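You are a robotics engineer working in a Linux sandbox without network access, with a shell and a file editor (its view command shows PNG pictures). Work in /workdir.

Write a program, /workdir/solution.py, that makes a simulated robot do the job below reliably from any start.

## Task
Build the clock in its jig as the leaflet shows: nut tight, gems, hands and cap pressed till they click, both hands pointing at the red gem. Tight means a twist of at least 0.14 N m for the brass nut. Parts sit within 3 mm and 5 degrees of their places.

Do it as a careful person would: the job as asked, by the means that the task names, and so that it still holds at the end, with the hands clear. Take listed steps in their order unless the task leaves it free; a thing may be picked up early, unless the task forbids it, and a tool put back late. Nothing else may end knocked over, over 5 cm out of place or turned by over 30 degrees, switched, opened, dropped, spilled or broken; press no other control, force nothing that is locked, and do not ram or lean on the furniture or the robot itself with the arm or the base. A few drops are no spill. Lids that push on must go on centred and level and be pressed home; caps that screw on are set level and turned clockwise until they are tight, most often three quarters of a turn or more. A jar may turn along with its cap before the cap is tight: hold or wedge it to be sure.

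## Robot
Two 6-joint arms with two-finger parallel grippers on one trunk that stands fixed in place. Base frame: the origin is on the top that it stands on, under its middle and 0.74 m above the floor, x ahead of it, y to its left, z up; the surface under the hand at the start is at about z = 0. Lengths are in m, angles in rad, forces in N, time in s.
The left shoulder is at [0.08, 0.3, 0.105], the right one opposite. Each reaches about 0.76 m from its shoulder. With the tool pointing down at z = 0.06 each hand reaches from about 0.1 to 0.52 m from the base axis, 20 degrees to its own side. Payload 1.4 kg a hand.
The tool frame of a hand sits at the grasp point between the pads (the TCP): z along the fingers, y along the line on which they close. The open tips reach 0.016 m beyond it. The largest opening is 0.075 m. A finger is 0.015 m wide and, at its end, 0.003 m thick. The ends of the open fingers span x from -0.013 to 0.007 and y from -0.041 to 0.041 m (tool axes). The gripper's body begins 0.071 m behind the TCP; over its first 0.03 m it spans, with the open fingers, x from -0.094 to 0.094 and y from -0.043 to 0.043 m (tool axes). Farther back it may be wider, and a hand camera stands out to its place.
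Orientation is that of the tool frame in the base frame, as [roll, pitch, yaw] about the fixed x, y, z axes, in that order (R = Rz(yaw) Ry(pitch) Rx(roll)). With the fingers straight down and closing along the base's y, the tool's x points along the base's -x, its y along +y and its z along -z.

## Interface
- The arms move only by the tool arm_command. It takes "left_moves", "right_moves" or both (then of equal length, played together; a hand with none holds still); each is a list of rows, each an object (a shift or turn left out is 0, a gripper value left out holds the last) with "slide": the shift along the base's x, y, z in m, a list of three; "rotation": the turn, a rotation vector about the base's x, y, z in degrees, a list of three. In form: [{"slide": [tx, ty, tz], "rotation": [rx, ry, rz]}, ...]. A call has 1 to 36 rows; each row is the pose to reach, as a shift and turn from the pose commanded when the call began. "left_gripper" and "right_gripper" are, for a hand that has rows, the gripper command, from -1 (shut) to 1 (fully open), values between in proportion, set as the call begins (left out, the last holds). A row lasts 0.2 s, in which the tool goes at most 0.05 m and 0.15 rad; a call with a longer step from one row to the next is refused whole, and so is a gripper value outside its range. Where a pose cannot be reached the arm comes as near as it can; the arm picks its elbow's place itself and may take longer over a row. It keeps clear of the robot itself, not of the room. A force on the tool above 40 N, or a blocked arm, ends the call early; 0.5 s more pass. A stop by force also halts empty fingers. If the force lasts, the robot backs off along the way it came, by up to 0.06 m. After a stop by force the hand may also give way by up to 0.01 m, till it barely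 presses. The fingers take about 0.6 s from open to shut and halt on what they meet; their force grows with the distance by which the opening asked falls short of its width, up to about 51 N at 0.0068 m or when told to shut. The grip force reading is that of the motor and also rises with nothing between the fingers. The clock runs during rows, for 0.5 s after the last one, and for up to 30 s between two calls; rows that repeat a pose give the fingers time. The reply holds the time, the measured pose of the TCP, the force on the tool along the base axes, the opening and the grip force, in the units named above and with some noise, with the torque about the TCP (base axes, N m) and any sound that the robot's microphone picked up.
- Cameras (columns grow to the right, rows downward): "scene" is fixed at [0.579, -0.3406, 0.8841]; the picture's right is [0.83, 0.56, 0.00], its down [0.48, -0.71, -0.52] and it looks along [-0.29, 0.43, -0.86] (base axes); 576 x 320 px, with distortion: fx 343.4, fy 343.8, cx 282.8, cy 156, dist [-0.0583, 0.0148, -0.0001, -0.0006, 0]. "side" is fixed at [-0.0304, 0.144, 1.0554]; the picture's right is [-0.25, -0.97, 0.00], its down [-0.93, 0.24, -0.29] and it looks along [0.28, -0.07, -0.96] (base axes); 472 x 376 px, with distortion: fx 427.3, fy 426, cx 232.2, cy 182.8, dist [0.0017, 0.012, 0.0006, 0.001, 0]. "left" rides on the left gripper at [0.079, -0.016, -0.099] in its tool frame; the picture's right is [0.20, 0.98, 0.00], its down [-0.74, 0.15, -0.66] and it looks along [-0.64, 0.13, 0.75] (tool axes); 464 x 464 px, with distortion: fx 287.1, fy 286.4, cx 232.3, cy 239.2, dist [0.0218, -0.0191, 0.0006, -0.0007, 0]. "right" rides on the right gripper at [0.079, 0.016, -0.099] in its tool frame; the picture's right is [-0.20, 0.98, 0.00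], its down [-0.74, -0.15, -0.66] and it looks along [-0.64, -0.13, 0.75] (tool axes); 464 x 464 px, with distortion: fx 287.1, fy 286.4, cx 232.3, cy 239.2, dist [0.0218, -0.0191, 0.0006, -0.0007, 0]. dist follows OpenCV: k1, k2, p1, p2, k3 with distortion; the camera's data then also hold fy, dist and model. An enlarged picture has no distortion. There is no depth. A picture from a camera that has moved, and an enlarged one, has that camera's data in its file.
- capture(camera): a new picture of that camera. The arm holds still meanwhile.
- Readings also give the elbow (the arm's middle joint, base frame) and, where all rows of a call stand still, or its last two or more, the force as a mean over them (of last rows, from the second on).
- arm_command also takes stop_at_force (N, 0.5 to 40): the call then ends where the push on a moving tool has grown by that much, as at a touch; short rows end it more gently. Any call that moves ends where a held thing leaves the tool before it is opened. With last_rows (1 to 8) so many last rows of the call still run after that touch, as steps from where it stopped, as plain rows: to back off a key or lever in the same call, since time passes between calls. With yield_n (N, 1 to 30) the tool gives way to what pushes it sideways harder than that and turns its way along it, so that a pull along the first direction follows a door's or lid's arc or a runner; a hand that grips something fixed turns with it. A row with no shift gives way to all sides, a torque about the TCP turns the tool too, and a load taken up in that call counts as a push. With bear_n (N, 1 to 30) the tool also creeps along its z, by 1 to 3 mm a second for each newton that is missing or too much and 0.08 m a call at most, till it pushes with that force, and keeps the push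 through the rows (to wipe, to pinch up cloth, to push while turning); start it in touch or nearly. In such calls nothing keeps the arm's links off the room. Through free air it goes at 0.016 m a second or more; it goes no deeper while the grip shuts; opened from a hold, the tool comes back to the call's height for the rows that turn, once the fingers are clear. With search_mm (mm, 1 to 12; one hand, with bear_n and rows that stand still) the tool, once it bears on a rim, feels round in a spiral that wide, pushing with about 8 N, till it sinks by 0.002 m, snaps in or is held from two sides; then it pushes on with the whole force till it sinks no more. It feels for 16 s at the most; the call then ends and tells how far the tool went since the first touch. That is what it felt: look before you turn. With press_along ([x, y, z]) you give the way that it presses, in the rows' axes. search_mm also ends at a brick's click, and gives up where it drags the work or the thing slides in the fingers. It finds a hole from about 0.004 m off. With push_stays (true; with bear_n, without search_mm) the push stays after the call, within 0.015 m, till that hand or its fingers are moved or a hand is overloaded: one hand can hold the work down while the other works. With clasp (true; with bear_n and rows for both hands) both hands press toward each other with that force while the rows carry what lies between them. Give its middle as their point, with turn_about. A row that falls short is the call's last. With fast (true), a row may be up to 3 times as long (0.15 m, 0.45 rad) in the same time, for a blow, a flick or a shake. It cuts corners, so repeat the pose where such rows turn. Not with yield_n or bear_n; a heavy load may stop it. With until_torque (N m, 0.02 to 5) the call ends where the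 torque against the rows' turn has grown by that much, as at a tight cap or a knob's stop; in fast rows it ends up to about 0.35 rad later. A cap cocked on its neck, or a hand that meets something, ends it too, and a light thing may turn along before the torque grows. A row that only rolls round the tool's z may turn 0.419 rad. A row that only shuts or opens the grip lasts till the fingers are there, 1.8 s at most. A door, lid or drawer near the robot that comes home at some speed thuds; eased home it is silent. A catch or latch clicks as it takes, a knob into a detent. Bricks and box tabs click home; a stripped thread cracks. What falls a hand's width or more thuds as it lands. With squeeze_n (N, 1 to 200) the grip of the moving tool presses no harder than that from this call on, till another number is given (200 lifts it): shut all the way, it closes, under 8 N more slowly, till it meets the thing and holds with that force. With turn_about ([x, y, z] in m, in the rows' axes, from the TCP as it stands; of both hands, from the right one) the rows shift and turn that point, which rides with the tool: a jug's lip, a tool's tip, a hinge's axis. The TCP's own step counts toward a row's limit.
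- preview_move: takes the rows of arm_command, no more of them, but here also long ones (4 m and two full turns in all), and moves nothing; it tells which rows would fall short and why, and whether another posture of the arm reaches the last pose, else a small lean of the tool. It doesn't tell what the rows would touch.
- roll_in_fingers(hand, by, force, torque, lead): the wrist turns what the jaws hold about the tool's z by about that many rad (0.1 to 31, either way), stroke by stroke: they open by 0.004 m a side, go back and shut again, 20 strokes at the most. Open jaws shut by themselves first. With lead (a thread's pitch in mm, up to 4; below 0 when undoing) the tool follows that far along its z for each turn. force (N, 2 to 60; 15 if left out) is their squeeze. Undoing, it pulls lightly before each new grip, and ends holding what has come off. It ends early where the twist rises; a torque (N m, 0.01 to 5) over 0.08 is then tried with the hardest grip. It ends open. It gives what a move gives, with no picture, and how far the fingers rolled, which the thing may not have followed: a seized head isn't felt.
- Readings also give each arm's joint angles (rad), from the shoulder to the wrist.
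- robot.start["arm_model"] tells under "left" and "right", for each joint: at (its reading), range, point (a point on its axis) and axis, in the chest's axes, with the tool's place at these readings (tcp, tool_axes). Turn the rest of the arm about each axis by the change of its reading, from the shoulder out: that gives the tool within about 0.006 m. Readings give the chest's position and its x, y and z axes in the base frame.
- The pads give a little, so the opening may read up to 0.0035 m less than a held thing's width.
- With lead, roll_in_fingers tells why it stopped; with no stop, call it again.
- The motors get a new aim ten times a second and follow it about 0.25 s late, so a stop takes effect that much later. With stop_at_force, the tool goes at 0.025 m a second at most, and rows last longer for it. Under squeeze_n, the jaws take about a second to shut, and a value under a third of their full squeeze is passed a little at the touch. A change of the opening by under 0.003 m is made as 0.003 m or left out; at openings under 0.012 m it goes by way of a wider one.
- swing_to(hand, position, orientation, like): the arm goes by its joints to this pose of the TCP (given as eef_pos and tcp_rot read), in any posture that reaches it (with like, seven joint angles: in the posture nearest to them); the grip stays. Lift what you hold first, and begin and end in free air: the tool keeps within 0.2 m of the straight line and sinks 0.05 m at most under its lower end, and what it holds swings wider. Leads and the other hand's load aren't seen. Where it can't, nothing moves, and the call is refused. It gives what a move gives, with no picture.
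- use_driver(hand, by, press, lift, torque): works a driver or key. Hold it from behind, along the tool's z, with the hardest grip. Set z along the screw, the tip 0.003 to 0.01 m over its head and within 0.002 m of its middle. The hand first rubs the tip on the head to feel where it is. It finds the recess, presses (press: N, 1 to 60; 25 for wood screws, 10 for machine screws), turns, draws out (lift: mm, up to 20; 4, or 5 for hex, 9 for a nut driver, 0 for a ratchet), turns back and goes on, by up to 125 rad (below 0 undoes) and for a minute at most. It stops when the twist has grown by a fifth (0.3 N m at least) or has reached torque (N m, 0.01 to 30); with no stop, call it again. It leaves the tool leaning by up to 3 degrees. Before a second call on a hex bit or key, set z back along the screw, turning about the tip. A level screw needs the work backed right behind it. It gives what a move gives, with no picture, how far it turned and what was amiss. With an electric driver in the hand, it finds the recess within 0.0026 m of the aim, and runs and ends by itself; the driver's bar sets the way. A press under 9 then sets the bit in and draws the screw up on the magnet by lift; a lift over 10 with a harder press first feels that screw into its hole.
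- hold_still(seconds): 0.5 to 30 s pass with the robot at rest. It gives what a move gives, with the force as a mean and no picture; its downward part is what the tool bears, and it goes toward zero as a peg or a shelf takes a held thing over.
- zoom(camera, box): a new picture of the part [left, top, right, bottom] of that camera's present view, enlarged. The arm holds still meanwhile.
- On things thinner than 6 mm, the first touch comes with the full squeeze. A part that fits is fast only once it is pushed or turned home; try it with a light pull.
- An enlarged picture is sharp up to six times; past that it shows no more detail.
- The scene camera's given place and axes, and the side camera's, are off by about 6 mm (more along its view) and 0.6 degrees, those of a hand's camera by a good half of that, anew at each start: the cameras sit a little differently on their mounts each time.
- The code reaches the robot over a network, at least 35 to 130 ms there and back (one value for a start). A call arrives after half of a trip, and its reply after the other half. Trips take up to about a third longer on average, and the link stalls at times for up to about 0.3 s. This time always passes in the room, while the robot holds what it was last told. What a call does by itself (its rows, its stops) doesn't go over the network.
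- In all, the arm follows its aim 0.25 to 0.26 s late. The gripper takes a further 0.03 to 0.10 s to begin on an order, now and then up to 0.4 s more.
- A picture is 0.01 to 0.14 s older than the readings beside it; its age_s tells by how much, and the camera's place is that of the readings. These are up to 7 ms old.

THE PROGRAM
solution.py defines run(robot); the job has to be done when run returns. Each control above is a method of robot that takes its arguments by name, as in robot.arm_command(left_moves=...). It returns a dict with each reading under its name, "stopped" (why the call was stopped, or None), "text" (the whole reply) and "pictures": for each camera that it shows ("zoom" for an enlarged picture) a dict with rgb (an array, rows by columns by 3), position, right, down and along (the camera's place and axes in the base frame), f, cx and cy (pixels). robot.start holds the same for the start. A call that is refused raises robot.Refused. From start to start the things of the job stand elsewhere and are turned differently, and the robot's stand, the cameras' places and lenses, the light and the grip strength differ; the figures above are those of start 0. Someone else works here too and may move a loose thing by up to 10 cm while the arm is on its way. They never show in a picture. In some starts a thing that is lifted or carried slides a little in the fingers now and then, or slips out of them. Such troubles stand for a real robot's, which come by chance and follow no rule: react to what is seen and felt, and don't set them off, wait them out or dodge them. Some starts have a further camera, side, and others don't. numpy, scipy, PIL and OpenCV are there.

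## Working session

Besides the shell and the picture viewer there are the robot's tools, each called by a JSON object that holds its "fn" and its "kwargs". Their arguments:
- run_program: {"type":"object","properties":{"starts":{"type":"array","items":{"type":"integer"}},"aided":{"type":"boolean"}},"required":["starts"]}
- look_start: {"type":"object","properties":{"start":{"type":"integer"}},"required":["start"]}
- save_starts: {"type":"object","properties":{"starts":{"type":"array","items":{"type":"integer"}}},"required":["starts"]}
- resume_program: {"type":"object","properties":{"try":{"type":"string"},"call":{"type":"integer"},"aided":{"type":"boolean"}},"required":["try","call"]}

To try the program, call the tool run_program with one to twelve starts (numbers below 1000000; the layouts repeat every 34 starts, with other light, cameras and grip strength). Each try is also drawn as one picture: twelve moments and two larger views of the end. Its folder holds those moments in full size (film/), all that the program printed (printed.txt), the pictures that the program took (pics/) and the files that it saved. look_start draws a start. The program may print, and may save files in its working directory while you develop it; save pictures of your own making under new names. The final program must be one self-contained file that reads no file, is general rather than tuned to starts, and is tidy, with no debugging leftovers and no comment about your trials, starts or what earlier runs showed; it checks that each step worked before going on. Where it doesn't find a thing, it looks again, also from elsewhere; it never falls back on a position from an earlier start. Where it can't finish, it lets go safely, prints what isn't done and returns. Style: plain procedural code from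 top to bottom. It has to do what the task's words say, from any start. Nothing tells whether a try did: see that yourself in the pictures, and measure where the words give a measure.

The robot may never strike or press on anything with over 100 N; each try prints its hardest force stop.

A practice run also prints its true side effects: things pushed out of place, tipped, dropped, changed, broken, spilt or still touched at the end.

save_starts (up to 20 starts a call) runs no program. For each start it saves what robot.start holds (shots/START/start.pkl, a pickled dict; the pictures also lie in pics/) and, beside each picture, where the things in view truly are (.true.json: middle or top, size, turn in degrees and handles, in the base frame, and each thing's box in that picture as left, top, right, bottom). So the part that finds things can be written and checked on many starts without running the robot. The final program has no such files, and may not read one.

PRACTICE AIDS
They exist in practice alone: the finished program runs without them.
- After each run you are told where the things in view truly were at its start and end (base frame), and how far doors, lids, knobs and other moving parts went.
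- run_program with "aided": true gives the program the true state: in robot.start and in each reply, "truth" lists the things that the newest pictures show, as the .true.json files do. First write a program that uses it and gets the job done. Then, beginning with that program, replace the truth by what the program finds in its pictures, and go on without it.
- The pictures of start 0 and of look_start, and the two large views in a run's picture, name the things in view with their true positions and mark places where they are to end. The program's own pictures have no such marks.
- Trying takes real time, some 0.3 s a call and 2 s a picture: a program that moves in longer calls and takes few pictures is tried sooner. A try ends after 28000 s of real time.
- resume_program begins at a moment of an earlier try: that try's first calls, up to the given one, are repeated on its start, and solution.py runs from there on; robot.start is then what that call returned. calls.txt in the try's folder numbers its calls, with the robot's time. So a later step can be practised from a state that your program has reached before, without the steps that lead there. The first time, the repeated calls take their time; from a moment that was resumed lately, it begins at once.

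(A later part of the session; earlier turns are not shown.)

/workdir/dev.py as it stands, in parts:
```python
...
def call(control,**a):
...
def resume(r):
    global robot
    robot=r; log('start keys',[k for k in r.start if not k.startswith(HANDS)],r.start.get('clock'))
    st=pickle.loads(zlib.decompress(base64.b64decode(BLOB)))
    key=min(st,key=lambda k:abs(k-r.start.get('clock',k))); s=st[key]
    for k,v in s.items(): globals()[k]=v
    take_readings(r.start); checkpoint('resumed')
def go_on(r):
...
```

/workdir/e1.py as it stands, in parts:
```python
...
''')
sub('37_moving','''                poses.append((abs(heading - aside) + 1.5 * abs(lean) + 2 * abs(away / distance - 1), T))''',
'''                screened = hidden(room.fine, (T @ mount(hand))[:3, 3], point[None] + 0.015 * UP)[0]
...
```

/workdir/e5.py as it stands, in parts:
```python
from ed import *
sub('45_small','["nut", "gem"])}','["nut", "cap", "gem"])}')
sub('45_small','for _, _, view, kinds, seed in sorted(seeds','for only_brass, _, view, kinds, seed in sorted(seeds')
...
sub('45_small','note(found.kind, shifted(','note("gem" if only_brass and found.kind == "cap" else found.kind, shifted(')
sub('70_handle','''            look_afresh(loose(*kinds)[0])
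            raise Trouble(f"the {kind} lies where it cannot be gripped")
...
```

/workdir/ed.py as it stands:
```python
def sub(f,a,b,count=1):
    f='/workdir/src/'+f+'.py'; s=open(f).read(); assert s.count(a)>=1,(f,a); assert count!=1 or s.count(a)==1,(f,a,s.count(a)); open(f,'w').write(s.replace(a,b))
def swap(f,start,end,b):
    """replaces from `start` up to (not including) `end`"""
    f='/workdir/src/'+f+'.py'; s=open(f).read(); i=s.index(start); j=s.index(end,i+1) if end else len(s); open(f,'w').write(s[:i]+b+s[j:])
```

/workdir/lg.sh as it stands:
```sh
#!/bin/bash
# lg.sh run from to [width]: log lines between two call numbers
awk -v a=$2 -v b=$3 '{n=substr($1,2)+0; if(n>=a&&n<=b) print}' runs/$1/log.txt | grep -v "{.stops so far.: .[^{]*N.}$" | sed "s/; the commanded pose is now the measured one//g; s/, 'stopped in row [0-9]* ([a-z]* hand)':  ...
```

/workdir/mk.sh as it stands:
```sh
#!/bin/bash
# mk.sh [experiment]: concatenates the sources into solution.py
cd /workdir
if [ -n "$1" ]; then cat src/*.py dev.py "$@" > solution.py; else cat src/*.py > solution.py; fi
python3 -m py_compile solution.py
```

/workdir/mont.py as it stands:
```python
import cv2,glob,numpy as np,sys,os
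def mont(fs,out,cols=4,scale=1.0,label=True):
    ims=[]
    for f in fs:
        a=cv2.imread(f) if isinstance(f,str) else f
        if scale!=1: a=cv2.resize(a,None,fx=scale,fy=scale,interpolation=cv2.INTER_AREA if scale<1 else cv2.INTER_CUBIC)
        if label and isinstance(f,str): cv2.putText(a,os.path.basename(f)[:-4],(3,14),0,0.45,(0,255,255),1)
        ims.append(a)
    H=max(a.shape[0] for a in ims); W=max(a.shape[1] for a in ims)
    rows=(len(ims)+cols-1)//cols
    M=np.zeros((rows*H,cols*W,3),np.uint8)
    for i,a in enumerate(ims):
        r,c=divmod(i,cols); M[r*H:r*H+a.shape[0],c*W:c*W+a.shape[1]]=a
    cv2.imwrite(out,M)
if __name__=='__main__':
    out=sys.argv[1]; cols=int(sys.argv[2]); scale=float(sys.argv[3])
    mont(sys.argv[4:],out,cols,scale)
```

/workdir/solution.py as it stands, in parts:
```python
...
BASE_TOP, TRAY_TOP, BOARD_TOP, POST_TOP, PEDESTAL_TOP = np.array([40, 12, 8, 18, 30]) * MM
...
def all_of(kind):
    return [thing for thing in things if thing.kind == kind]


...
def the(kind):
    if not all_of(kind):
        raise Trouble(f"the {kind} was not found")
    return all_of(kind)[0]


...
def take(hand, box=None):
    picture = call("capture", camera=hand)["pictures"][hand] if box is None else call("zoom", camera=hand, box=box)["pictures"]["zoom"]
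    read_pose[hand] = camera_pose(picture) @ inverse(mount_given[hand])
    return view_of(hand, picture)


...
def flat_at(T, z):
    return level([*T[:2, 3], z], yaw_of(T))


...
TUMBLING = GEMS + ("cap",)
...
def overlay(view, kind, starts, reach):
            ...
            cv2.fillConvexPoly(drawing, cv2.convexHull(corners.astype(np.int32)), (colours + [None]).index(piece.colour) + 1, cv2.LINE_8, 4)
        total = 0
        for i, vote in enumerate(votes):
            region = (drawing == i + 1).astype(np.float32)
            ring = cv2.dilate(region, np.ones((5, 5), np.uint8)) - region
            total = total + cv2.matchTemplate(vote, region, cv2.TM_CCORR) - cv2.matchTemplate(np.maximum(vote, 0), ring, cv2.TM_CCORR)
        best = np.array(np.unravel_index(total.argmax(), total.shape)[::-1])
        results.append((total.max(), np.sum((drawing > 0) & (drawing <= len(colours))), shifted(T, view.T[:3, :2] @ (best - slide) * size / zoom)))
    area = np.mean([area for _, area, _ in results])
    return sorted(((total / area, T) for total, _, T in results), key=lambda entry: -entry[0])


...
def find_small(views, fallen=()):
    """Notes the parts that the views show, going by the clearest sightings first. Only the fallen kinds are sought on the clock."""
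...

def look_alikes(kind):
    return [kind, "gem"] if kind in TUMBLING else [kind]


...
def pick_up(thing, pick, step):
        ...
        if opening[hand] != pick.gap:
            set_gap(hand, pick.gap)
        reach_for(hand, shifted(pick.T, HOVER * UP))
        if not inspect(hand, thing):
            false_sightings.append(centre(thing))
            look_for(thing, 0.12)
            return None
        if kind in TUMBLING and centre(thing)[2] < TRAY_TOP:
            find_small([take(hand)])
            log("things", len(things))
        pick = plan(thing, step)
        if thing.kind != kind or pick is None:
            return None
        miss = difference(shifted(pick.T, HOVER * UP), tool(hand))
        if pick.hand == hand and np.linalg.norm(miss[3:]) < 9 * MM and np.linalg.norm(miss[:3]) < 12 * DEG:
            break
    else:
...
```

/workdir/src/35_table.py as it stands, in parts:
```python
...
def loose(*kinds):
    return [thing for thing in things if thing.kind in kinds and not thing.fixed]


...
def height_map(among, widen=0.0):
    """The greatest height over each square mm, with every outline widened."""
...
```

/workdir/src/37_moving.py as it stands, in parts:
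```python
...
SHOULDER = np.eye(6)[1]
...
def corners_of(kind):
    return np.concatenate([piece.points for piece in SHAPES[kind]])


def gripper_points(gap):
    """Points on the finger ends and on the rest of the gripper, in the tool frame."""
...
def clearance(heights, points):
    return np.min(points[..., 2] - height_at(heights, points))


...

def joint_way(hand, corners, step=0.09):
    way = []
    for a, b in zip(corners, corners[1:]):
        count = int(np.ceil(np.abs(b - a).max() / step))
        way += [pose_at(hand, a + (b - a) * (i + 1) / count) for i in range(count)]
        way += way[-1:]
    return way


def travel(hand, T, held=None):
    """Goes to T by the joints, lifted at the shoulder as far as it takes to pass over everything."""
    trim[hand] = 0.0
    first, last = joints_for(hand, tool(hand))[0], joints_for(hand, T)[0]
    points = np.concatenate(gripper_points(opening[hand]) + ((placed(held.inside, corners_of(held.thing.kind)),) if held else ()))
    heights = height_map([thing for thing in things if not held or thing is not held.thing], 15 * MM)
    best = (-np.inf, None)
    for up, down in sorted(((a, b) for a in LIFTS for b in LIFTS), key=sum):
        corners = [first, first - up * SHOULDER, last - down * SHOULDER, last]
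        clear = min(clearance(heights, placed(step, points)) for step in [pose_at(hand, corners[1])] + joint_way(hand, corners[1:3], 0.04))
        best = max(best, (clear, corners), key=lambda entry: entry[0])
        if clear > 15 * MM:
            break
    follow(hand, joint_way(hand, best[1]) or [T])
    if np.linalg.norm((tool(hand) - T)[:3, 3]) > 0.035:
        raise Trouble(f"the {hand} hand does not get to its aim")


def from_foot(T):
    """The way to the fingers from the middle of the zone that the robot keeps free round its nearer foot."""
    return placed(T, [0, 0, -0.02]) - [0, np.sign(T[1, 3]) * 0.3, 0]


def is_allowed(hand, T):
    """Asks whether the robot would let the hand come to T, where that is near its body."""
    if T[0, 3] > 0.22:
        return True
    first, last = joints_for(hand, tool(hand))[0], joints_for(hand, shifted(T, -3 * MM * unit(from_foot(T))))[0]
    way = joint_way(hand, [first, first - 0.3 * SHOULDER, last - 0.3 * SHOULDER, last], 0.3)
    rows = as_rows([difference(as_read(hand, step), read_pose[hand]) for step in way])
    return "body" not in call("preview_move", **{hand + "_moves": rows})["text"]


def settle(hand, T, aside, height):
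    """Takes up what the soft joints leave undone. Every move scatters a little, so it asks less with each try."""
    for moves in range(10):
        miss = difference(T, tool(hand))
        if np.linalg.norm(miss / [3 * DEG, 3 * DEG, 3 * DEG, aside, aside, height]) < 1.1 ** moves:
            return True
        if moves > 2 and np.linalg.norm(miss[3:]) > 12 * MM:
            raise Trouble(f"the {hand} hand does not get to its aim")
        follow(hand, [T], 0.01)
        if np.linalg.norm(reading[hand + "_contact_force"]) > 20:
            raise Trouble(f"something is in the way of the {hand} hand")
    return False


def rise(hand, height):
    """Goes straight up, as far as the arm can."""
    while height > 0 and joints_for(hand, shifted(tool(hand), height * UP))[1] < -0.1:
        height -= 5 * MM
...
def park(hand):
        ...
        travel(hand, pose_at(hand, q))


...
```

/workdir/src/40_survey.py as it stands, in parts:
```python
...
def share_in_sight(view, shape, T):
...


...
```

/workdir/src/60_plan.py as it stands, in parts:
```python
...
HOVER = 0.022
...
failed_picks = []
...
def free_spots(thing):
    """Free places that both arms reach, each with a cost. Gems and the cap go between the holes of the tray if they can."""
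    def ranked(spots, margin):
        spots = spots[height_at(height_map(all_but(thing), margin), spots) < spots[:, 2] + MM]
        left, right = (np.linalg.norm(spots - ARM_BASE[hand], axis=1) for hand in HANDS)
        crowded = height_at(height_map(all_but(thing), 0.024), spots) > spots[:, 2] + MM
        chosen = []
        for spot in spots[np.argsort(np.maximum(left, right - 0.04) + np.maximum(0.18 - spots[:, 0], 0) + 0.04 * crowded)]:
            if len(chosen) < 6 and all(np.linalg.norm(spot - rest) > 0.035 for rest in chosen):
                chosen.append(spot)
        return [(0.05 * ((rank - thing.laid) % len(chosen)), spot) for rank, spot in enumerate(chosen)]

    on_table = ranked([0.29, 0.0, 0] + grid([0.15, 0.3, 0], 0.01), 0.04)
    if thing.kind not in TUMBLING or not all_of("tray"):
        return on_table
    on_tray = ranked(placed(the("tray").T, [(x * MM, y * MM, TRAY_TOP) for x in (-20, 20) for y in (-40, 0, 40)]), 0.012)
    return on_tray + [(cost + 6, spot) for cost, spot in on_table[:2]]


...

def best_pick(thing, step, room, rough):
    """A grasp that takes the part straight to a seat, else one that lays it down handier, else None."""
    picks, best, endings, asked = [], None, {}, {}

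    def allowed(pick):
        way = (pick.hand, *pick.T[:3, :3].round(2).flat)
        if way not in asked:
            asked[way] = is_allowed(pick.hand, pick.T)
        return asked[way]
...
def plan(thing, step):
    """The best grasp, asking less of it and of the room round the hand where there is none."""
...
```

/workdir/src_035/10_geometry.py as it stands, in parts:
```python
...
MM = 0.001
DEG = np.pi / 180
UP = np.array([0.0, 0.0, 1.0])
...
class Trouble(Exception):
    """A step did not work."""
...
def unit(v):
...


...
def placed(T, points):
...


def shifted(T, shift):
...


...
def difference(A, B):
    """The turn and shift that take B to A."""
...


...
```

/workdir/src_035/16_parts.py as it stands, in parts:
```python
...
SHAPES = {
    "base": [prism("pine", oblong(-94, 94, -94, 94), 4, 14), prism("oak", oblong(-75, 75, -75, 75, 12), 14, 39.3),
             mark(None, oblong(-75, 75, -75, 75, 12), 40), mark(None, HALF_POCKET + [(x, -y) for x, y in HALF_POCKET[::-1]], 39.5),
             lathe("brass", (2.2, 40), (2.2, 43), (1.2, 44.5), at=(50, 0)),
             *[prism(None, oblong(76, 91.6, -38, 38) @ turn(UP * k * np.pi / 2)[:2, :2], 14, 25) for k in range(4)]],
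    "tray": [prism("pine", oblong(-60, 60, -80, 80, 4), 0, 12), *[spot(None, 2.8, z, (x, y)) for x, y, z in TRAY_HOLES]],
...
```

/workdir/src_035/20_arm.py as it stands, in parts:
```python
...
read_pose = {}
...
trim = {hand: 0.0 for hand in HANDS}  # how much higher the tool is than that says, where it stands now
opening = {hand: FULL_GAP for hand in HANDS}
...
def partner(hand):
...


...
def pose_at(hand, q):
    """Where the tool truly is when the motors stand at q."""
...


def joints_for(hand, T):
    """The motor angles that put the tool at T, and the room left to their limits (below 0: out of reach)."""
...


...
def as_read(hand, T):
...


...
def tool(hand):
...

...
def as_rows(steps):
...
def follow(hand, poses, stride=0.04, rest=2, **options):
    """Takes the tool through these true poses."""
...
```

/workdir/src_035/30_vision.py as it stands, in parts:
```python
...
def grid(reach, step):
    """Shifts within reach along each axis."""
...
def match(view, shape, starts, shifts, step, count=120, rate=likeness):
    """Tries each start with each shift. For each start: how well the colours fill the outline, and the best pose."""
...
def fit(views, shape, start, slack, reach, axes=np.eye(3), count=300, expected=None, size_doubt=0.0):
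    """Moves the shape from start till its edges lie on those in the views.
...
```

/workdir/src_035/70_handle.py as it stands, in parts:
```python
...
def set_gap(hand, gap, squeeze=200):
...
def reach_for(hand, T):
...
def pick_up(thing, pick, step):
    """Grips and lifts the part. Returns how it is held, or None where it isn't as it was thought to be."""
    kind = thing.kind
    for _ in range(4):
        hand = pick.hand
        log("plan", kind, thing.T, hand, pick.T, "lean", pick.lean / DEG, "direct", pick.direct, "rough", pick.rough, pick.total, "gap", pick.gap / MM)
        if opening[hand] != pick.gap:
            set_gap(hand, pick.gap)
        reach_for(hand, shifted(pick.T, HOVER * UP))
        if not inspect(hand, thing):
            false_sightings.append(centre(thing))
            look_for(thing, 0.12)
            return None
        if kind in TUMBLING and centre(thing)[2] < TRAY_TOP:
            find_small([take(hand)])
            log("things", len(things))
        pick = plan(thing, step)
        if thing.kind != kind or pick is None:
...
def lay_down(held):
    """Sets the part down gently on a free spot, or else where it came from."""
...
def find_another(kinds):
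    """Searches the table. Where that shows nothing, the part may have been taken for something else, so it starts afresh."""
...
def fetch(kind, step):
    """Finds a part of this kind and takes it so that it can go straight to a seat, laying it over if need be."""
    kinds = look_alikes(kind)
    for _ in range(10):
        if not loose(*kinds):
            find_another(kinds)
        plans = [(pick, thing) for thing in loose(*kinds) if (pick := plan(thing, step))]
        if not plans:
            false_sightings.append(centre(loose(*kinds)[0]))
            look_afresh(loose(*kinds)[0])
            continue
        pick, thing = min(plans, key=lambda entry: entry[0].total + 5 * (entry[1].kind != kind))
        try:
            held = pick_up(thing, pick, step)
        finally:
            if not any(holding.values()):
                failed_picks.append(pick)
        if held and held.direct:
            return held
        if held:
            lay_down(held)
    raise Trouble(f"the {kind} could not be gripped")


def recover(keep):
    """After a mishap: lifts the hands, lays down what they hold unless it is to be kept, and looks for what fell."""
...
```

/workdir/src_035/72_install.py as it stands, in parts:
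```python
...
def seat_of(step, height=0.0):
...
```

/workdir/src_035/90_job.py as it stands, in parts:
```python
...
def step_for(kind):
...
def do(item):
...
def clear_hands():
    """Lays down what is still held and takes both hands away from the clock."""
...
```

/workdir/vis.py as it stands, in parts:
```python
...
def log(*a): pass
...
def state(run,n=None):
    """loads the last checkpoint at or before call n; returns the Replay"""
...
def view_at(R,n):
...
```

```bash
cd /workdir && cp -r src src_pre038 && cat > e2.py <<'E'
from ed import *
swap('37_moving','def travel(hand, T, held=None):','def settle(hand',
'''def from_foot(T):
    """The way to the fingers from the middle of the zone that the robot keeps free round its nearer foot."""
    return placed(T, [0, 0, -0.02]) - [0, np.sign(T[1, 3]) * 0.3, 0]


def clear_of_foot(T):
    return shifted(T, max(0.195 - np.linalg.norm(from_foot(T)), 0) * (unit(from_foot(T) * [1, 1, 0]) + UP))


def way_to(hand, T, held, step):
    """Poses that lead to T by the joints, lifted at the shoulder as far as it takes to pass over everything."""
    first, last = (joints_for(hand, clear_of_foot(end))[0] for end in (tool(hand), T))
    points = np.concatenate(gripper_points(opening[hand]) + ((placed(held.inside, corners_of(held.thing.kind)),) if held else ()))
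    heights = height_map([thing for thing in things if not held or thing is not held.thing], 15 * MM)
    best = (-np.inf, None)
    for up, down in sorted(((a, b) for a in LIFTS for b in LIFTS), key=sum):
        corners = [first, first - up * SHOULDER, last - down * SHOULDER, last]
        clear = min(clearance(heights, placed(at, points)) for at in [pose_at(hand, corners[1])] + joint_way(hand, corners[1:3], 0.04))
        best = max(best, (clear, corners), key=lambda entry: entry[0])
        if clear > 15 * MM:
            break
    return [pose_at(hand, first), *joint_way(hand, best[1], step), T]


def travel(hand, T, held=None):
    trim[hand] = 0.0
    follow(hand, way_to(hand, T, held, 0.09), rest=1)
    if np.linalg.norm((tool(hand) - T)[:3, 3]) > 0.035:
        raise Trouble(f"the {hand} hand does not get to its aim")


''')
sub('37_moving','def joint_way(hand, corners, step=0.09):','def joint_way(hand, corners, step):')
sub('60_plan','def best_pick(thing, step, room, rough):','''def is_allowed(hand, T):
    """Asks whether the robot would let the hand come down to T, where that is near its body. A hand that is there already stays."""
    if T[0, 3] > 0.22:
        return True
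    if np.linalg.norm((tool(partner(hand)) - T)[:3, 3]) > 0.1:
        park(partner(hand))
    T = shifted(T, -3 * MM * unit(from_foot(T)))
    rows = as_rows([difference(as_read(hand, at), read_pose[hand]) for at in way_to(hand, shifted(T, HOVER * UP), None, 0.3) + [T]])
    return "would meet" not in call("preview_move", **{hand + "_moves": rows})["text"]


def best_pick(thing, step, room, rough):''')
sub('70_handle','''        if opening[hand] != pick.gap:
            set_gap(hand, pick.gap)
        reach_for(hand, shifted(pick.T, HOVER * UP))
''','''        failed_picks.append(pick)
        if opening[hand] != pick.gap:
            set_gap(hand, pick.gap)
        reach_for(hand, shifted(pick.T, HOVER * UP))
        failed_picks.pop()
''')
E
sed -n 1,40p ed.py; grep -n "TROUBLE" runs/035_start44/log.txt runs/035_start37/log.txt | cut -c1-150; ./lg.sh 035_start43 160 260 150 | head -50
```

```text
def sub(f,a,b,count=1):
    f='/workdir/src/'+f+'.py'; s=open(f).read(); assert s.count(a)>=1,(f,a); assert count!=1 or s.count(a)==1,(f,a,s.count(a)); open(f,'w').write(s.replace(a,b))
def swap(f,start,end,b):
    """replaces from `start` up to (not including) `end`"""
    f='/workdir/src/'+f+'.py'; s=open(f).read(); i=s.index(start); j=s.index(end,i+1) if end else len(s); open(f,'w').write(s[:i]+b+s[j:])
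runs/035_start44/log.txt:333:[532 1997s] TROUBLE in set_in the green gem does not find its way in True
runs/035_start44/log.txt:334:[532 1997s] TROUBLE green gem the green gem does not find its way in
runs/035_start44/log.txt:454:[672 2413s] TROUBLE pink gem something is in the way of the left hand
runs/035_start44/log.txt:458:[678 2422s] TROUBLE pink gem something is in the way of the left hand
runs/035_start44/log.txt:462:[685 2433s] TROUBLE pink gem something is in the way of the left hand
runs/035_start44/log.txt:566:[823 2807s] TROUBLE in set_in the minute hand does not find its way in True
runs/035_start44/log.txt:567:[823 2807s] TROUBLE minute hand the minute hand does not find its way in
runs/035_start37/log.txt:8:[55 309s] TROUBLE movement the movement has slid down in the fingers
runs/035_start37/log.txt:34:[89 400s] TROUBLE in set_in the movement does not go down to its seat True
runs/035_start37/log.txt:35:[89 400s] TROUBLE movement the movement does not go down to its seat
runs/035_start37/log.txt:304:[533 1950s] TROUBLE in set_in the blue gem does not find its way in True
runs/035_start37/log.txt:305:[533 1950s] TROUBLE blue gem the blue gem does not find its way in
runs/035_start37/log.txt:306:[534 1956s] TROUBLE blue gem the blue gem cannot reach its seat as it is held
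runs/035_start37/log.txt:418:[677 2364s] TROUBLE green gem something is in the way of the left hand
[164 517s] stroked (-7.5 95.0 11.8 y-173.4 t176.8) [3.4,4.0,0.9]
[166 521s] watch dial 0.67 (348.9 114.6 39.9 y-0.8 t0.2) r[-0.3,-0.3,2.1] s[-0.1,-3.1,-2.7] True
[166 521s] dial lies (-0.2 -0.8 -0.6 y2.1 t0.2)
[167 522s] CHECKPOINT dial
[167 524s] plan steel washer (412.0 -161.3 18.0 y7.0 t0.1) right (409.4 -162.4 32.8 y-158.2 t154.9) lean 25.0 direct True rough False 1.85 gap 37.0
[172 532s] inspect right steel washer (413.6 -162.8 15.5 y6.7 t0.2) q 0.76 s 0.87 moved [1.6,-1.5,-2.6] sunk 2.57
[176 537s] arrived True r[-0.2,0.0,0.3] s[-1.1,0.8,0.0]
[177 542s] gap steel washer 7 20.8
[178 545s] gap steel washer 20 20.4
[180 548s] in hand steel washer q 0.66 s 0.73 r[0.1,0.1,0.1] s[-1.1,-0.0,-2.4] [2.8,-0.0,11.0]
[184 560s] host dial q 0.58 r[0.6,0.2,2.3] s[-4.7,1.7,0.6]
[185 560s] in hand steel washer q 0.82 s 0.73 r[0.1,0.3,0.1] s[0.3,0.0,-0.4] [3.1,0.0,10.5]
[185 560s] off [3.1,-4.2,39.2] 0.85
[189 568s] settled [-0.3,0.6,40.0]
[190 568s] host dial q 0.59 r[-0.1,0.1,-0.0] s[-0.6,-0.1,-0.6]
[191 569s] in hand steel washer q 0.85 s 0.69 r[0.2,0.1,0.1] s[-0.1,-0.0,0.1] [3.0,-0.0,10.6]
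[191 569s] off [1.2,-0.0,40.6] 0.18
[194 577s] settled [0.1,0.3,33.7]
[195 577s] host dial q 0.6 r[0.1,-0.1,-0.0] s[0.2,0.2,1.0]
[196 578s] in hand steel washer q 0.67 s 0.64 r[0.6,-6.9,-0.5] s[1.4,0.0,-0.2] [4.5,0.0,10.4]
[196 578s] off [-0.1,-0.3,32.8] 6.93
[198 585s] in hand steel washer q 0.52 s 0.42 r[0.1,21.4,-0.1] s[1.1,-0.0,-2.6] [5.3,0.0,7.9]
[198 585s] ring at [8.7,1.2,23.8] 18.18
[198 585s] TROUBLE in set_in the steel washer does not go over the shaft True
[198 585s] TROUBLE steel washer the steel washer does not go over the shaft
[199 591s] lay (179.5 33.1 14.6 y-80.0 t165.0) (180.1 29.6 4.7 y85.0 t25.0)
[202 601s] in hand steel washer q 0.6 s 0.12 r[-0.2,6.4,0.2] s[-0.9,0.1,-0.3] [4.4,0.1,7.7]
[204 608s] laid r[0.6,-0.2,-0.0] s[-0.7,-1.1,3.2] (179.2 29.3 8.4 y84.1 t30.8) [-0.1,0.9,7.2]
[207 611s] inspect failed steel washer None
[208 611s] inspect failed steel washer None
[212 624s] search ['steel washer'] [160.0,35.6,0.0] 1 []
[216 636s] search ['steel washer'] [200.0,-4.4,0.0] 1 []
[220 648s] search ['steel washer'] [200.0,115.6,0.0] 1 []
[222 652s] search ['steel washer'] [80.0,75.6,0.0] 1 []
[226 665s] search ['steel washer'] [200.0,-84.4,0.0] 1 []
[230 678s] search ['steel washer'] [240.0,75.6,0.0] 1 []
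[232 682s] search ['steel washer'] [200.0,115.6,0.0] 1 []
[234 687s] search ['steel washer'] [280.0,35.6,15.3] 1 []
[236 692s] search ['steel washer'] [120.0,115.6,0.0] 1 []
[238 695s] search ['steel washer'] [200.0,195.6,0.0] 1 []
[241 706s] search ['steel washer'] [360.0,-4.4,0.0] 1 []
[243 710s] search ['steel washer'] [160.0,-84.4,0.0] 1 []
[248 724s] search ['steel washer'] [120.0,195.6,0.0] 1 []
[250 727s] search ['steel washer'] [360.0,195.6,45.0] 1 []
[253 736s] search ['steel washer'] [360.0,-84.4,0.0] 1 []
[257 750s] search ['steel washer'] [40.0,155.6,0.0] 1 []
```

```bash
cd /workdir && python3 - <<'E'
s=open('e2.py').read()
i=s.index("sub('70_handle','''        if opening[hand] != pick.gap:")
s=s[:i]+'''sub('70_handle',"""        pick = plan(thing, step)
        if thing.kind != kind or pick is None:
            return None
""","""        better = plan(thing, step)
        if thing.kind != kind or better is None:
            return None
        vars(pick).update(vars(better))
""")
sub('72_install',"if near and np.hypot(*off[:2]) < (0.6 + 0.3 * looks) * MM:","if near and np.hypot(*off[:2]) < (0.6 + 0.3 * looks) * MM and askew < 4 * DEG:")
sub('72_install',"""        settle(held.hand, seat_of(step, step.entry + (3 if near else 8) * MM) @""","""        above = 8 if not near else 5.5 if step.drop else 3
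        settle(held.hand, seat_of(step, step.entry + above * MM) @""")
'''
open('e2.py','w').write(s)
E
python3 e2.py && ./mk.sh && ./lg.sh 035_start44 664 700 150 | head -24; ./lg.sh 035_start37 668 690 150 | head -12
cat > z11.py <<'E'
# how the tray and the board fit in the wide views taken before gripping a loose gem
from vis import *
import re
for run in sys.argv[1:]:
    for l in open(f'runs/{run}/log.txt'):
        m=re.match(r'\[(\d+) .*\] things',l)
        if m:
            n=int(m[1]); R=state(run,n); v=view_at(R,n); out=[]
            for t in loose('tray','board'):
                sh=share_in_sight(v,SHAPES[t.kind],t.T) if (t.T[:3,3]-v.eye)@v.T[:3,2]>.02 else 0
                if sh>.15:
                    f=fit([v],SHAPES[t.kind],t.T,[.5*DEG,.5*DEG,2*DEG,5*MM,5*MM,2*MM],7*MM)
                    out.append('%s sh%.2f q%.2f %s'%(t.kind,sh,f.quality,np.round(np.r_[difference(f.T,t.T)[2]/DEG,difference(f.T,t.T)[3:]/MM],1)))
            if out: print(run[4:],n,v.camera[0],*out)
E
python3 z11.py 035_start44 035_start37 035_start45 035_start50 035_start41
```

```text
[664 2401s] host dial q 0.51 r[0.1,0.2,-0.4] s[-0.4,-0.2,0.9]
[665 2402s] lies pink gem (-0.6 0.1 1.6 y-0.9 t1.0) 0.75 0.87
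[665 2402s] placed True
[665 2402s] CHECKPOINT pink gem
[665 2402s] plan pink gem (375.4 89.5 4.1 y-52.5 t30.7) left (378.8 85.1 23.4 y127.5 t179.3) lean 30.0 direct True rough False 0.57 gap 31.0
[668 2407s] inspect left pink gem (375.6 89.0 2.6 y-45.4 t30.0) q 0.69 s 0.87 moved [0.3,-0.3,-1.5] sunk 1.5
[669 2408s] things 23
[672 2413s] TROUBLE pink gem something is in the way of the left hand
[673 2415s] plan pink gem (375.6 89.0 4.1 y-45.4 t30.0) left (379.2 85.2 23.5 y134.1 t180.0) lean 30.0 direct True rough False 0.65 gap 31.0
[674 2416s] inspect left pink gem (375.5 89.0 4.1 y-45.7 t30.2) q 0.7 s 0.88 moved [-0.0,0.0,0.0] sunk -0.05
[675 2418s] things 23
[678 2422s] TROUBLE pink gem something is in the way of the left hand
[679 2424s] plan pink gem (375.5 89.0 4.1 y-45.7 t30.2) left (379.2 85.2 23.4 y134.3 t179.8) lean 30.0 direct True rough False 1.15 gap 31.0
[680 2425s] inspect left pink gem (376.1 89.8 4.2 y-45.3 t30.4) q 0.69 s 0.87 moved [0.6,0.8,0.1] sunk -0.15
[681 2427s] things 23
[685 2433s] TROUBLE pink gem something is in the way of the left hand
[686 2435s] plan pink gem (376.1 89.8 4.1 y-45.3 t30.4) left (379.9 86.0 23.4 y134.7 t179.6) lean 30.0 direct True rough False 1.65 gap 31.0
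[688 2437s] inspect left pink gem (375.8 89.0 3.6 y-45.9 t31.1) q 0.67 s 0.88 moved [-0.3,-0.9,-0.5] sunk 0.47
[689 2440s] things 23
[689 2440s] plan pink gem (375.8 89.0 4.1 y-45.9 t31.1) right (382.4 82.2 20.4 y133.8 t153.9) lean 5.0 direct False rough False 1.63 gap 31.0
[694 2457s] inspect right pink gem (373.7 92.4 3.8 y-45.1 t30.9) q 0.83 s 0.84 moved [-2.1,3.5,-0.3] sunk 0.32
[695 2458s] things 23
[669 2349s] inspect left green gem (244.9 -94.5 3.9 y3.3 t0.3) q 0.67 s 0.74 moved [-0.5,3.2,-0.1] sunk 0.07
[670 2351s] things 24
[670 2351s] plan green gem (244.9 -94.5 4.0 y3.3 t0.3) left (244.8 -94.1 22.8 y91.7 t174.7) lean 5.0 direct True rough False -0.12 gap 31.0
[672 2356s] inspect left green gem (245.4 -94.1 3.5 y1.5 t0.3) q 0.62 s 0.7 moved [0.5,0.4,-0.5] sunk 0.5
[673 2358s] things 24
[677 2364s] TROUBLE green gem something is in the way of the left hand
[678 2369s] plan green gem (245.4 -94.1 4.0 y1.5 t0.3) left (245.5 -93.7 22.8 y86.9 t174.9) lean 5.0 direct True rough False -0.2 gap 31.0
[680 2374s] inspect left green gem (247.3 -93.5 5.0 y1.7 t0.3) q 0.62 s 0.69 moved [2.0,0.6,1.0] sunk -0.96
[681 2375s] things 24
[687 2384s] arrived True r[0.2,0.1,-0.5] s[-2.9,2.9,-4.3]
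[688 2387s] gap green gem 7 14.8
[689 2388s] gap green gem 200 13.7
start44 256 l tray sh0.47 q0.68 [-0.3 -0.7  0.5 -0.4] board sh0.24 q0.80 [-0.3 -0.1  0.   0.4]
start44 387 l tray sh0.22 q0.90 [-1.   1.8 -1.8 -0.7] board sh0.42 q0.81 [-0.3  8.6  1.6  1.9]
start44 496 l tray sh0.40 q0.83 [ 0.1  5.5 -0.1 -1. ] board sh0.66 q0.49 [-1.7  2.6  1.3  1. ]
start44 565 l tray sh0.20 q0.91 [ 0.1  6.9 -1.5 -1.4] board sh0.31 q0.56 [ 3.9  0.3 -0.1 -0.3]
start44 594 l tray sh0.56 q0.69 [-0.3  5.4 -2.5 -0.3]
start44 598 l tray sh0.88 q0.55 [ 0.   5.8 -2.6  0.1] board sh0.81 q0.62 [-0.3 -0.6 -1.7  0.5]
start44 624 l tray sh0.41 q0.76 [-0.5  6.4 -1.6 -1.9]
start44 648 l tray sh0.44 q0.68 [ 0.3  6.3 -0.4 -0.8] board sh0.25 q0.98 [-0.   0.7  0.4  0.3]
start44 669 l tray sh0.44 q0.82 [-0.2  4.7 -0.1 -0.2] board sh0.41 q0.42 [1.4 2.7 1.5 1.5]
start44 675 l tray sh0.44 q0.82 [-0.   4.2 -0.1  0.2] board sh0.49 q0.46 [ 3.2  5.  -8.6 -1.4]
start44 681 l tray sh0.43 q0.84 [0.  4.8 0.7 0.7] board sh0.44 q0.41 [ 2.6  5.5 -3.1  0. ]
start44 689 l tray sh0.43 q0.83 [-0.2  4.2  0.2  0.6] board sh0.41 q0.36 [1.7 2.6 1.7 2.8]
start44 695 r tray sh0.63 q0.64 [ 0.   3.4  2.5 -0.2] board sh0.27 q0.62 [0.3 0.4 4.1 0.4]
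start44 846 l board sh0.41 q0.70 [-0.8  3.9 -1.1  1.4]
start37 334 l board sh0.33 q0.77 [ 0.6 18.  -0.1 -1.4]
start37 430 l board sh0.30 q0.98 [-0.8  5.  -1.   1.7]
start37 474 l tray sh0.16 q0.91 [ 0.4  4.6 -2.1 -1.6]
start37 589 l tray sh0.21 q0.96 [ 0.8  1.  -0.1 -1.7] board sh0.45 q0.70 [-0.7 12.6 -1.9 -3. ]
start37 667 l tray sh0.51 q0.64 [-0.2  1.2  1.8 -1.6]
start37 670 l tray sh0.43 q0.77 [ 0.1 -0.1 -2.1 -2. ] board sh0.37 q0.95 [-0.8 -0.6 -1.6 -0.9]
start37 673 l tray sh0.40 q0.81 [ 0.1  0.1 -1.4 -2.4] board sh0.17 q0.96 [-0.6 -0.7 -0.5 -0.3]
start37 681 l tray sh0.39 q0.81 [ 0.3  1.8 -0.7 -1.9]
start37 726 l tray sh0.40 q0.65 [ 0.9  1.2  2.8 -0.1] board sh0.71 q0.77 [-0.6  0.7 -1.1  0.6]
start37 769 l tray sh0.46 q0.46 [ 0.1  4.7 -1.2 -1.9]
start37 796 l tray sh0.15 q0.87 [ 0.5  2.1 -4.2 -1.5]
start37 825 l tray sh0.31 q0.80 [ 0.7  4.5 -2.7 -2.9]
start37 851 r tray sh0.36 q0.85 [ 0.5 -0.  -0.5 -1.5] board sh0.38 q0.90 [-0.8  0.2  0.6 -0.1]
start37 1062 r board sh0.24 q0.84 [-0.5  6.  -3.2  1.2]
start37 1066 r board sh0.34 q0.82 [-0.3  6.7 -1.8  1.1]
start45 288 l tray sh0.44 q0.62 [-0.2  1.2 -1.4 -2.6]
start45 527 l tray sh0.39 q0.51 [ 0.1  1.1 -0.9 -0.8]
start45 557 r tray sh0.28 q0.97 [-0.1  3.1  2.5 -2.5]
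start45 646 l tray sh0.29 q0.81 [-0.1  5.5 -3.6 -3.2]
start45 672 l tray sh0.64 q0.56 [-0.2  2.2 -4.7  0. ] board sh0.60 q0.47 [-0.9  2.5 -1.3  0.4]
start45 846 r tray sh0.31 q0.73 [-0.4  3.6 -2.1 -2.4] board sh0.48 q0.82 [-0.   5.2 -1.2 -0.6]
start50 265 l tray sh0.45 q0.65 [-0.1 -0.3 -2.2 -1.5]
start50 348 r tray sh0.67 q0.53 [ 0.4  1.   0.8 -0.4] board sh0.37 q0.77 [-0.4  2.1 -0.7  0.2]
start50 427 r tray sh0.18 q0.94 [0.1 2.1 1.  0.3]
start50 447 r tray sh0.18 q0.94 [0.1 1.4 1.4 0.4]
start50 640 l tray sh0.35 q0.74 [ 0.4  1.9 -1.  -2.6]
start50 716 l tray sh0.25 q0.50 [0.8 4.3 0.1 0.6]
start50 806 r tray sh0.25 q0.71 [ 0.3 -2.8  4.8 -1.2]
start50 860 r tray sh0.37 q0.80 [ 0.   1.1  2.8 -0.9] board sh0.32 q0.81 [-0.1  2.2  2.2  0.7]
start50 863 r tray sh0.35 q0.88 [ 0.7  1.2  3.  -1.9]
start50 1034 r tray sh0.16 q0.62 [ 0.3 -2.9  0.1 -1.1] board sh0.16 q0.84 [-0.2  2.5 -1.1  0.2]
start41 287 l tray sh0.32 q0.44 [-0.3  0.4 -1.6 -2.2]
start41 365 l tray sh0.16 q0.87 [ 0.1 -0.3 -3.1 -1.8]
start41 372 l tray sh0.49 q0.59 [ 0.   0.3 -3.3  1.6] board sh0.49 q0.50 [ 0.3  2.  -5.   2.4]
start41 384 l tray sh0.49 q0.67 [ 0.1 -0.6 -2.7  1.8] board sh0.54 q0.64 [ 0.5  2.3 -5.1  2.6]
start41 395 l tray sh0.63 q0.61 [ 0.1  0.  -3.   2.4] board sh0.72 q0.52 [ 0.8  1.2 -4.7  3. ]
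start41 401 l tray sh0.16 q0.83 [ 0.2  0.2 -2.4 -1.3]
start41 406 l tray sh0.62 q0.59 [ 0.2  0.1 -2.7  2.6] board sh0.71 q0.52 [ 0.7  1.3 -4.6  3.1]
start41 423 r board sh0.28 q0.86 [ 0.3  2.8 -3.7  0.1]
start41 608 l tray sh0.48 q0.78 [ 0.4  0.1  0.2 -0.9] board sh0.50 q0.70 [ 0.4  1.9 -2.6  0.7]
start41 649 l tray sh0.18 q0.58 [ 0.4  0.3 -0.  -1.7]
start41 706 l tray sh0.58 q0.63 [-0.2 -0.4 -0.6 -1.2]
start41 780 l tray sh0.18 q0.93 [-0.2  4.1 -0.5 -0.3]
start41 934 r board sh0.41 q0.91 [-0.5  5.8 -5.7 -0.3]
```

```bash
cd /workdir && grep -n "def grid" -A6 src/30_vision.py; grep -n "def in_sight" -A12 src/30_vision.py; cat > e3.py <<'E'
from ed import *
sub('70_handle','''def look_alikes(kind):''','''def note_neighbours(view):
    """Takes the place of the tray as this view shows it, and notes the parts that are new."""
    for tray in all_of("tray"):
        if (tray.T[:3, 3] - view.eye) @ view.T[:3, 2] > 0.02 and share_in_sight(view, SHAPES["tray"], tray.T) > 0.25:
            found = fit([view], SHAPES["tray"], tray.T, [0.5 * DEG, 0.5 * DEG, 2 * DEG, 5 * MM, 5 * MM, 2 * MM], 7 * MM)
            tray.T = flat_at(found.T, 0) if found.quality > 0.55 else tray.T
    find_small([view])


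def look_alikes(kind):''')
sub('70_handle','find_small([take(hand)])','note_neighbours(take(hand))')
sub('60_plan','''    """Free places that both arms reach, each with a cost. Gems and the cap go between the holes of the tray if they can."""''',
'''    """Free places that both arms reach, each with a cost.

    Gems and the cap go between the holes of the tray if they can. So does the steel washer, which hardly shows on the table.
    """''')
sub('60_plan','''    if thing.kind not in TUMBLING or not all_of("tray"):
        return on_table
    on_tray = ranked(placed(the("tray").T, [(x * MM, y * MM, TRAY_TOP) for x in (-20, 20) for y in (-40, 0, 40)]), 0.012)
    return on_tray + [(cost + 6, spot) for cost, spot in on_table[:2]]
''','''    if thing.kind not in TUMBLING + ("steel washer",) or not all_of("tray"):
        return on_table
    spots = [(x * MM, y * MM, 0) for x in (-20, 20) for y in (-40, 0, 40)] if thing.kind in TUMBLING else grid([0.04, 0.06, 0], 0.01)
    return ranked(placed(the("tray").T, spots + TRAY_TOP * UP), 0.014) + [(cost + 6, spot) for cost, spot in on_table[:2]]
''')
sub('45_small','''    area = np.mean([area for _, area, _ in results])''','''    area = max(np.mean([area for _, area, _ in results]), 1)''')
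E
python3 e3.py; sed -i 's/spots + TRAY_TOP \* UP), 0.014)/spots + TRAY_TOP * UP), 0.012)/' src/60_plan.py; ./mk.sh && python3 lint.py solution.py; python3 res.py 035_start49:1151 035_start43:167
```

```text
151:def grid(reach, step):
152-    """Shifts within reach along each axis."""
153-    axes = [np.arange(-np.floor(r / step + 0.01), np.floor(r / step + 0.01) + 1) * step for r in reach]
154-    return np.stack(np.meshgrid(*axes), -1).reshape(-1, 3)
155-
156-
157-def open_pixels(view):
112:def in_sight(view, points, margin=0.7 * MM):
113-    pixels = project(view, points)
114-    seen = np.all((pixels > 2) & (pixels < np.array(view.rgb.shape[1::-1]) - 3), axis=1)
115-    if view.gripper:
116-        back = inverse(view.tool)
117-        seen[seen] = ~blocked(placed(back, view.eye), placed(back, points[seen]), view.gripper, margin)
118-    return seen
119-
120-
121-# ---------------------------------------------------------------- fitting a shape to a picture
122-
123-def outline_of(view, shape, T, count=300):
124-    """Points on the edges of the shape that face the camera, with their outward normals in the picture and colours."""
undefined log in look_from_above
undefined log in search
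undefined where in search
undefined log in survey
undefined where in survey
undefined log in inspect
undefined log in shut_on
undefined log in pick_up
undefined dm in pick_up
undefined log in check_grip
undefined dm in check_grip
undefined log in lay_down
undefined dm in lay_down
undefined log in check_host
undefined dm in check_host
undefined log in line_up
undefined log in gauge_depth
undefined log in sink_to
undefined log in thread_on
undefined log in rub
undefined log in press_in
undefined log in press_on_top
undefined log in lie_on_seat
undefined log in has_clicked
undefined log in set_in
undefined log in install
undefined log in watch
undefined dm in watch
undefined log in pinch_dial
undefined log in lay_dial
undefined log in turn_dial
undefined checkpoint in fit_dial
undefined log in fit_dial
undefined log in nut_stroke
undefined log in tighten_nut
undefined checkpoint in do
undefined checkpoint in run
undefined log in run
unused globals ['_', 'run']
035_start49:1151 -> call 1151 1776.0 [('base', True), ('dial', True), ('rubber washer', True), ('green gem', True), ('steel washer', True), ('pink gem', True), ('red gem', True), ('blue gem', True), ('pink gem', True), ('blue gem', True), ('movement', True), ('green gem', True), ('green gem', True), ('pink gem', True), ('nut', True), ('blue gem', True), ('green gem', True)]
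035_start43:167 -> call 167 327.9 [('base', True), ('dial', True), ('rubber washer', True), ('movement', True)]
```

```bash
cd /workdir && cat > exp.py <<'E'
UNTIL=('hour hand',)
def run(r):
    global way_to_set, UNTIL
    if r.start['clock']>1000: return go_on(r)
    resume(r); real=way_to_set; step=step_for('steel washer'); way_to_set=lambda *a: None
    for i in range(5):
        try:
            if not loose('steel washer'): find_another(['steel washer'])
            thing=loose('steel washer')[0]; pick=plan(thing,step)
            held=pick and pick_up(thing,pick,step); log('RESULT',i,bool(pick),bool(held),pick and pick.higher)
            if held: lay_down(held)
        except Trouble as e:
            log('TROUBLE',e); recover(False)
    way_to_set=real
    try: do('steel washer'); log('RESULT done')
    except Trouble as e: log('STOPPED',e)
    clear_hands()
E
./mk.sh blob.py exp.py
```

```text
(no output)
```

{"fn": "resume_program", "kwargs": {"try": "035_start43", "call": 167, "aided": true}}

```text
start 43: the program ran to its end; ended at 670 s after 211 calls; force stops 0; side effects: none; picture: runs/038_start43/film.png
truly, at the start (base frame, m): clock movement middle [0.144, 0.133, 0.027], turned 125.0 degrees; rubber washer middle [0.407, -0.094, 0.02], turned -81.0 degrees; clock dial middle [0.302, 0.401, 0.032], turned -67.0 degrees; steel washer middle [0.415, -0.143, 0.019], turned -81.0 degrees; brass nut middle [0.423, -0.192, 0.022], turned -81.0 degrees; hour hand middle [0.469, -0.097, 0.022], turned -171.0 degrees; minute hand middle [0.485, -0.206, 0.022], turned -171.0 degrees; centre cap middle [0.398, -0.279, 0.006], turned 83.0 degrees; green gem middle [0.191, -0.089, 0.008], turned -38.0 degrees; pink gem middle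 [0.332, -0.125, 0.017], turned -90.0 degrees; blue gem middle [0.133, 0.006, 0.008], turned -49.0 degrees; green gem middle [0.152, -0.089, 0.009], turned 90.0 degrees; pink gem middle [0.215, -0.216, 0.009], turned -174.0 degrees; blue gem middle [0.332, -0.085, 0.017], turned -90.0 degrees; green gem middle [0.171, -0.164, 0.009], turned 78.0 degrees; pink gem middle [0.207, -0.001, 0.009], turned 90.0 degrees
truly, at the end (base frame, m): clock movement middle [0.332, 0.129, 0.047], turned -90.0 degrees; rubber washer middle [0.338, 0.129, 0.038], turned -63.0 degrees; clock dial middle [0.338, 0.128, 0.042], turned -88.0 degrees; steel washer middle [0.338, 0.13, 0.045], turned -52.0 degrees; brass nut middle [0.422, -0.193, 0.022], turned -81.0 degrees; hour hand middle [0.467, -0.098, 0.022], turned -170.0 degrees; minute hand middle [0.485, -0.206, 0.022], turned -171.0 degrees; green gem middle [0.191, -0.089, 0.008], turned -38.0 degrees; pink gem middle [0.33, -0.123, 0.017], turned -88.0 degrees; blue gem middle [0.133, 0.006, 0.008], turned -49.0 degrees; green gem middle [0.152, -0.089, 0.009], turned 90.0 degrees; pink gem middle [0.215, -0.216, 0.009], turned -174.0 degrees; blue gem middle [0.329, -0.083, 0.017], turned -89.0 degrees; green gem middle [0.171, -0.164, 0.009], turned 78.0 degrees; pink gem middle [0.207, -0.001, 0.009], turned 90.0 degrees; blue gem middle [0.294, -0.226, 0.009], turned -59.0 degrees
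steel washer: the steel washer is not home
steel washer: stopped in row 8 (left hand): the held thing left the tool; the commanded pose is now the measured one
```

{"fn": "resume_program", "kwargs": {"try": "035_start49", "call": 1151, "aided": true}}

```text
start 49: the program ran to its end; ended at 1980 s after 174 calls; force stops 0; side effects: none; picture: runs/039_start49/film.png
truly, at the start (base frame, m): clock movement middle [0.234, 0.5, 0.027], turned -128.0 degrees; rubber washer middle [0.424, 0.136, 0.02], turned -86.0 degrees; clock dial middle [0.417, 0.601, 0.032], turned -101.0 degrees; steel washer middle [0.427, 0.086, 0.019], turned -86.0 degrees; brass nut middle [0.43, 0.036, 0.022], turned -86.0 degrees; hour hand middle [0.485, 0.127, 0.022], turned -176.0 degrees; minute hand middle [0.492, 0.018, 0.022], turned -176.0 degrees; centre cap middle [0.379, 0.027, 0.006], turned -99.0 degrees; green gem middle [0.292, 0.115, 0.017], turned -90.0 degrees; pink gem middle [0.332, 0.075, 0.017], turned -90.0 degrees; blue gem middle [0.163, 0.241, 0.008], turned 172.0 degrees; green gem middle [0.283, -0.068, 0.008], turned 108.0 degrees; pink gem middle [0.203, -0.064, 0.008], turned -86.0 degrees; blue gem middle [0.332, 0.115, 0.017], turned -90.0 degrees; green gem middle [0.164, 0.028, 0.009], turned 80.0 degrees; blue gem middle [0.283, -0.034, 0.009], turned 46.0 degrees
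truly, at the end (base frame, m): clock movement middle [0.33, 0.33, 0.047], turned -90.0 degrees; clock dial middle [0.336, 0.331, 0.042], turned -91.0 degrees; steel washer middle [0.336, 0.331, 0.045], turned -25.0 degrees; brass nut middle [0.336, 0.33, 0.05], turned -108.0 degrees; hour hand middle [0.486, 0.128, 0.022], turned -177.0 degrees; minute hand middle [0.493, 0.018, 0.022], turned -176.0 degrees; centre cap middle [0.379, 0.027, 0.006], turned -99.0 degrees; green gem middle [0.271, 0.37, 0.049], turned -31.0 degrees; pink gem middle [0.299, 0.398, 0.049], turned -21.0 degrees; blue gem middle [0.335, 0.255, 0.049], turned -146.0 degrees; green gem middle [0.375, 0.396, 0.049], turned -158.0 degrees; pink gem middle [0.373, 0.265, 0.049], turned 150.0 degrees; blue gem middle [0.26, 0.333, 0.049], turned -56.0 degrees; green gem middle [0.297, 0.266, 0.049], turned 141.0 degrees; pink gem middle [0.403, 0.368, 0.049], turned 128.0 degrees; blue gem middle [0.338, 0.407, 0.049], turned 43.0 degrees
pink gem: the pink gem cannot reach its seat as it is held
pink gem: the pink gem does not find its way in
not done ['hour hand', 'minute hand', 'cap']
```

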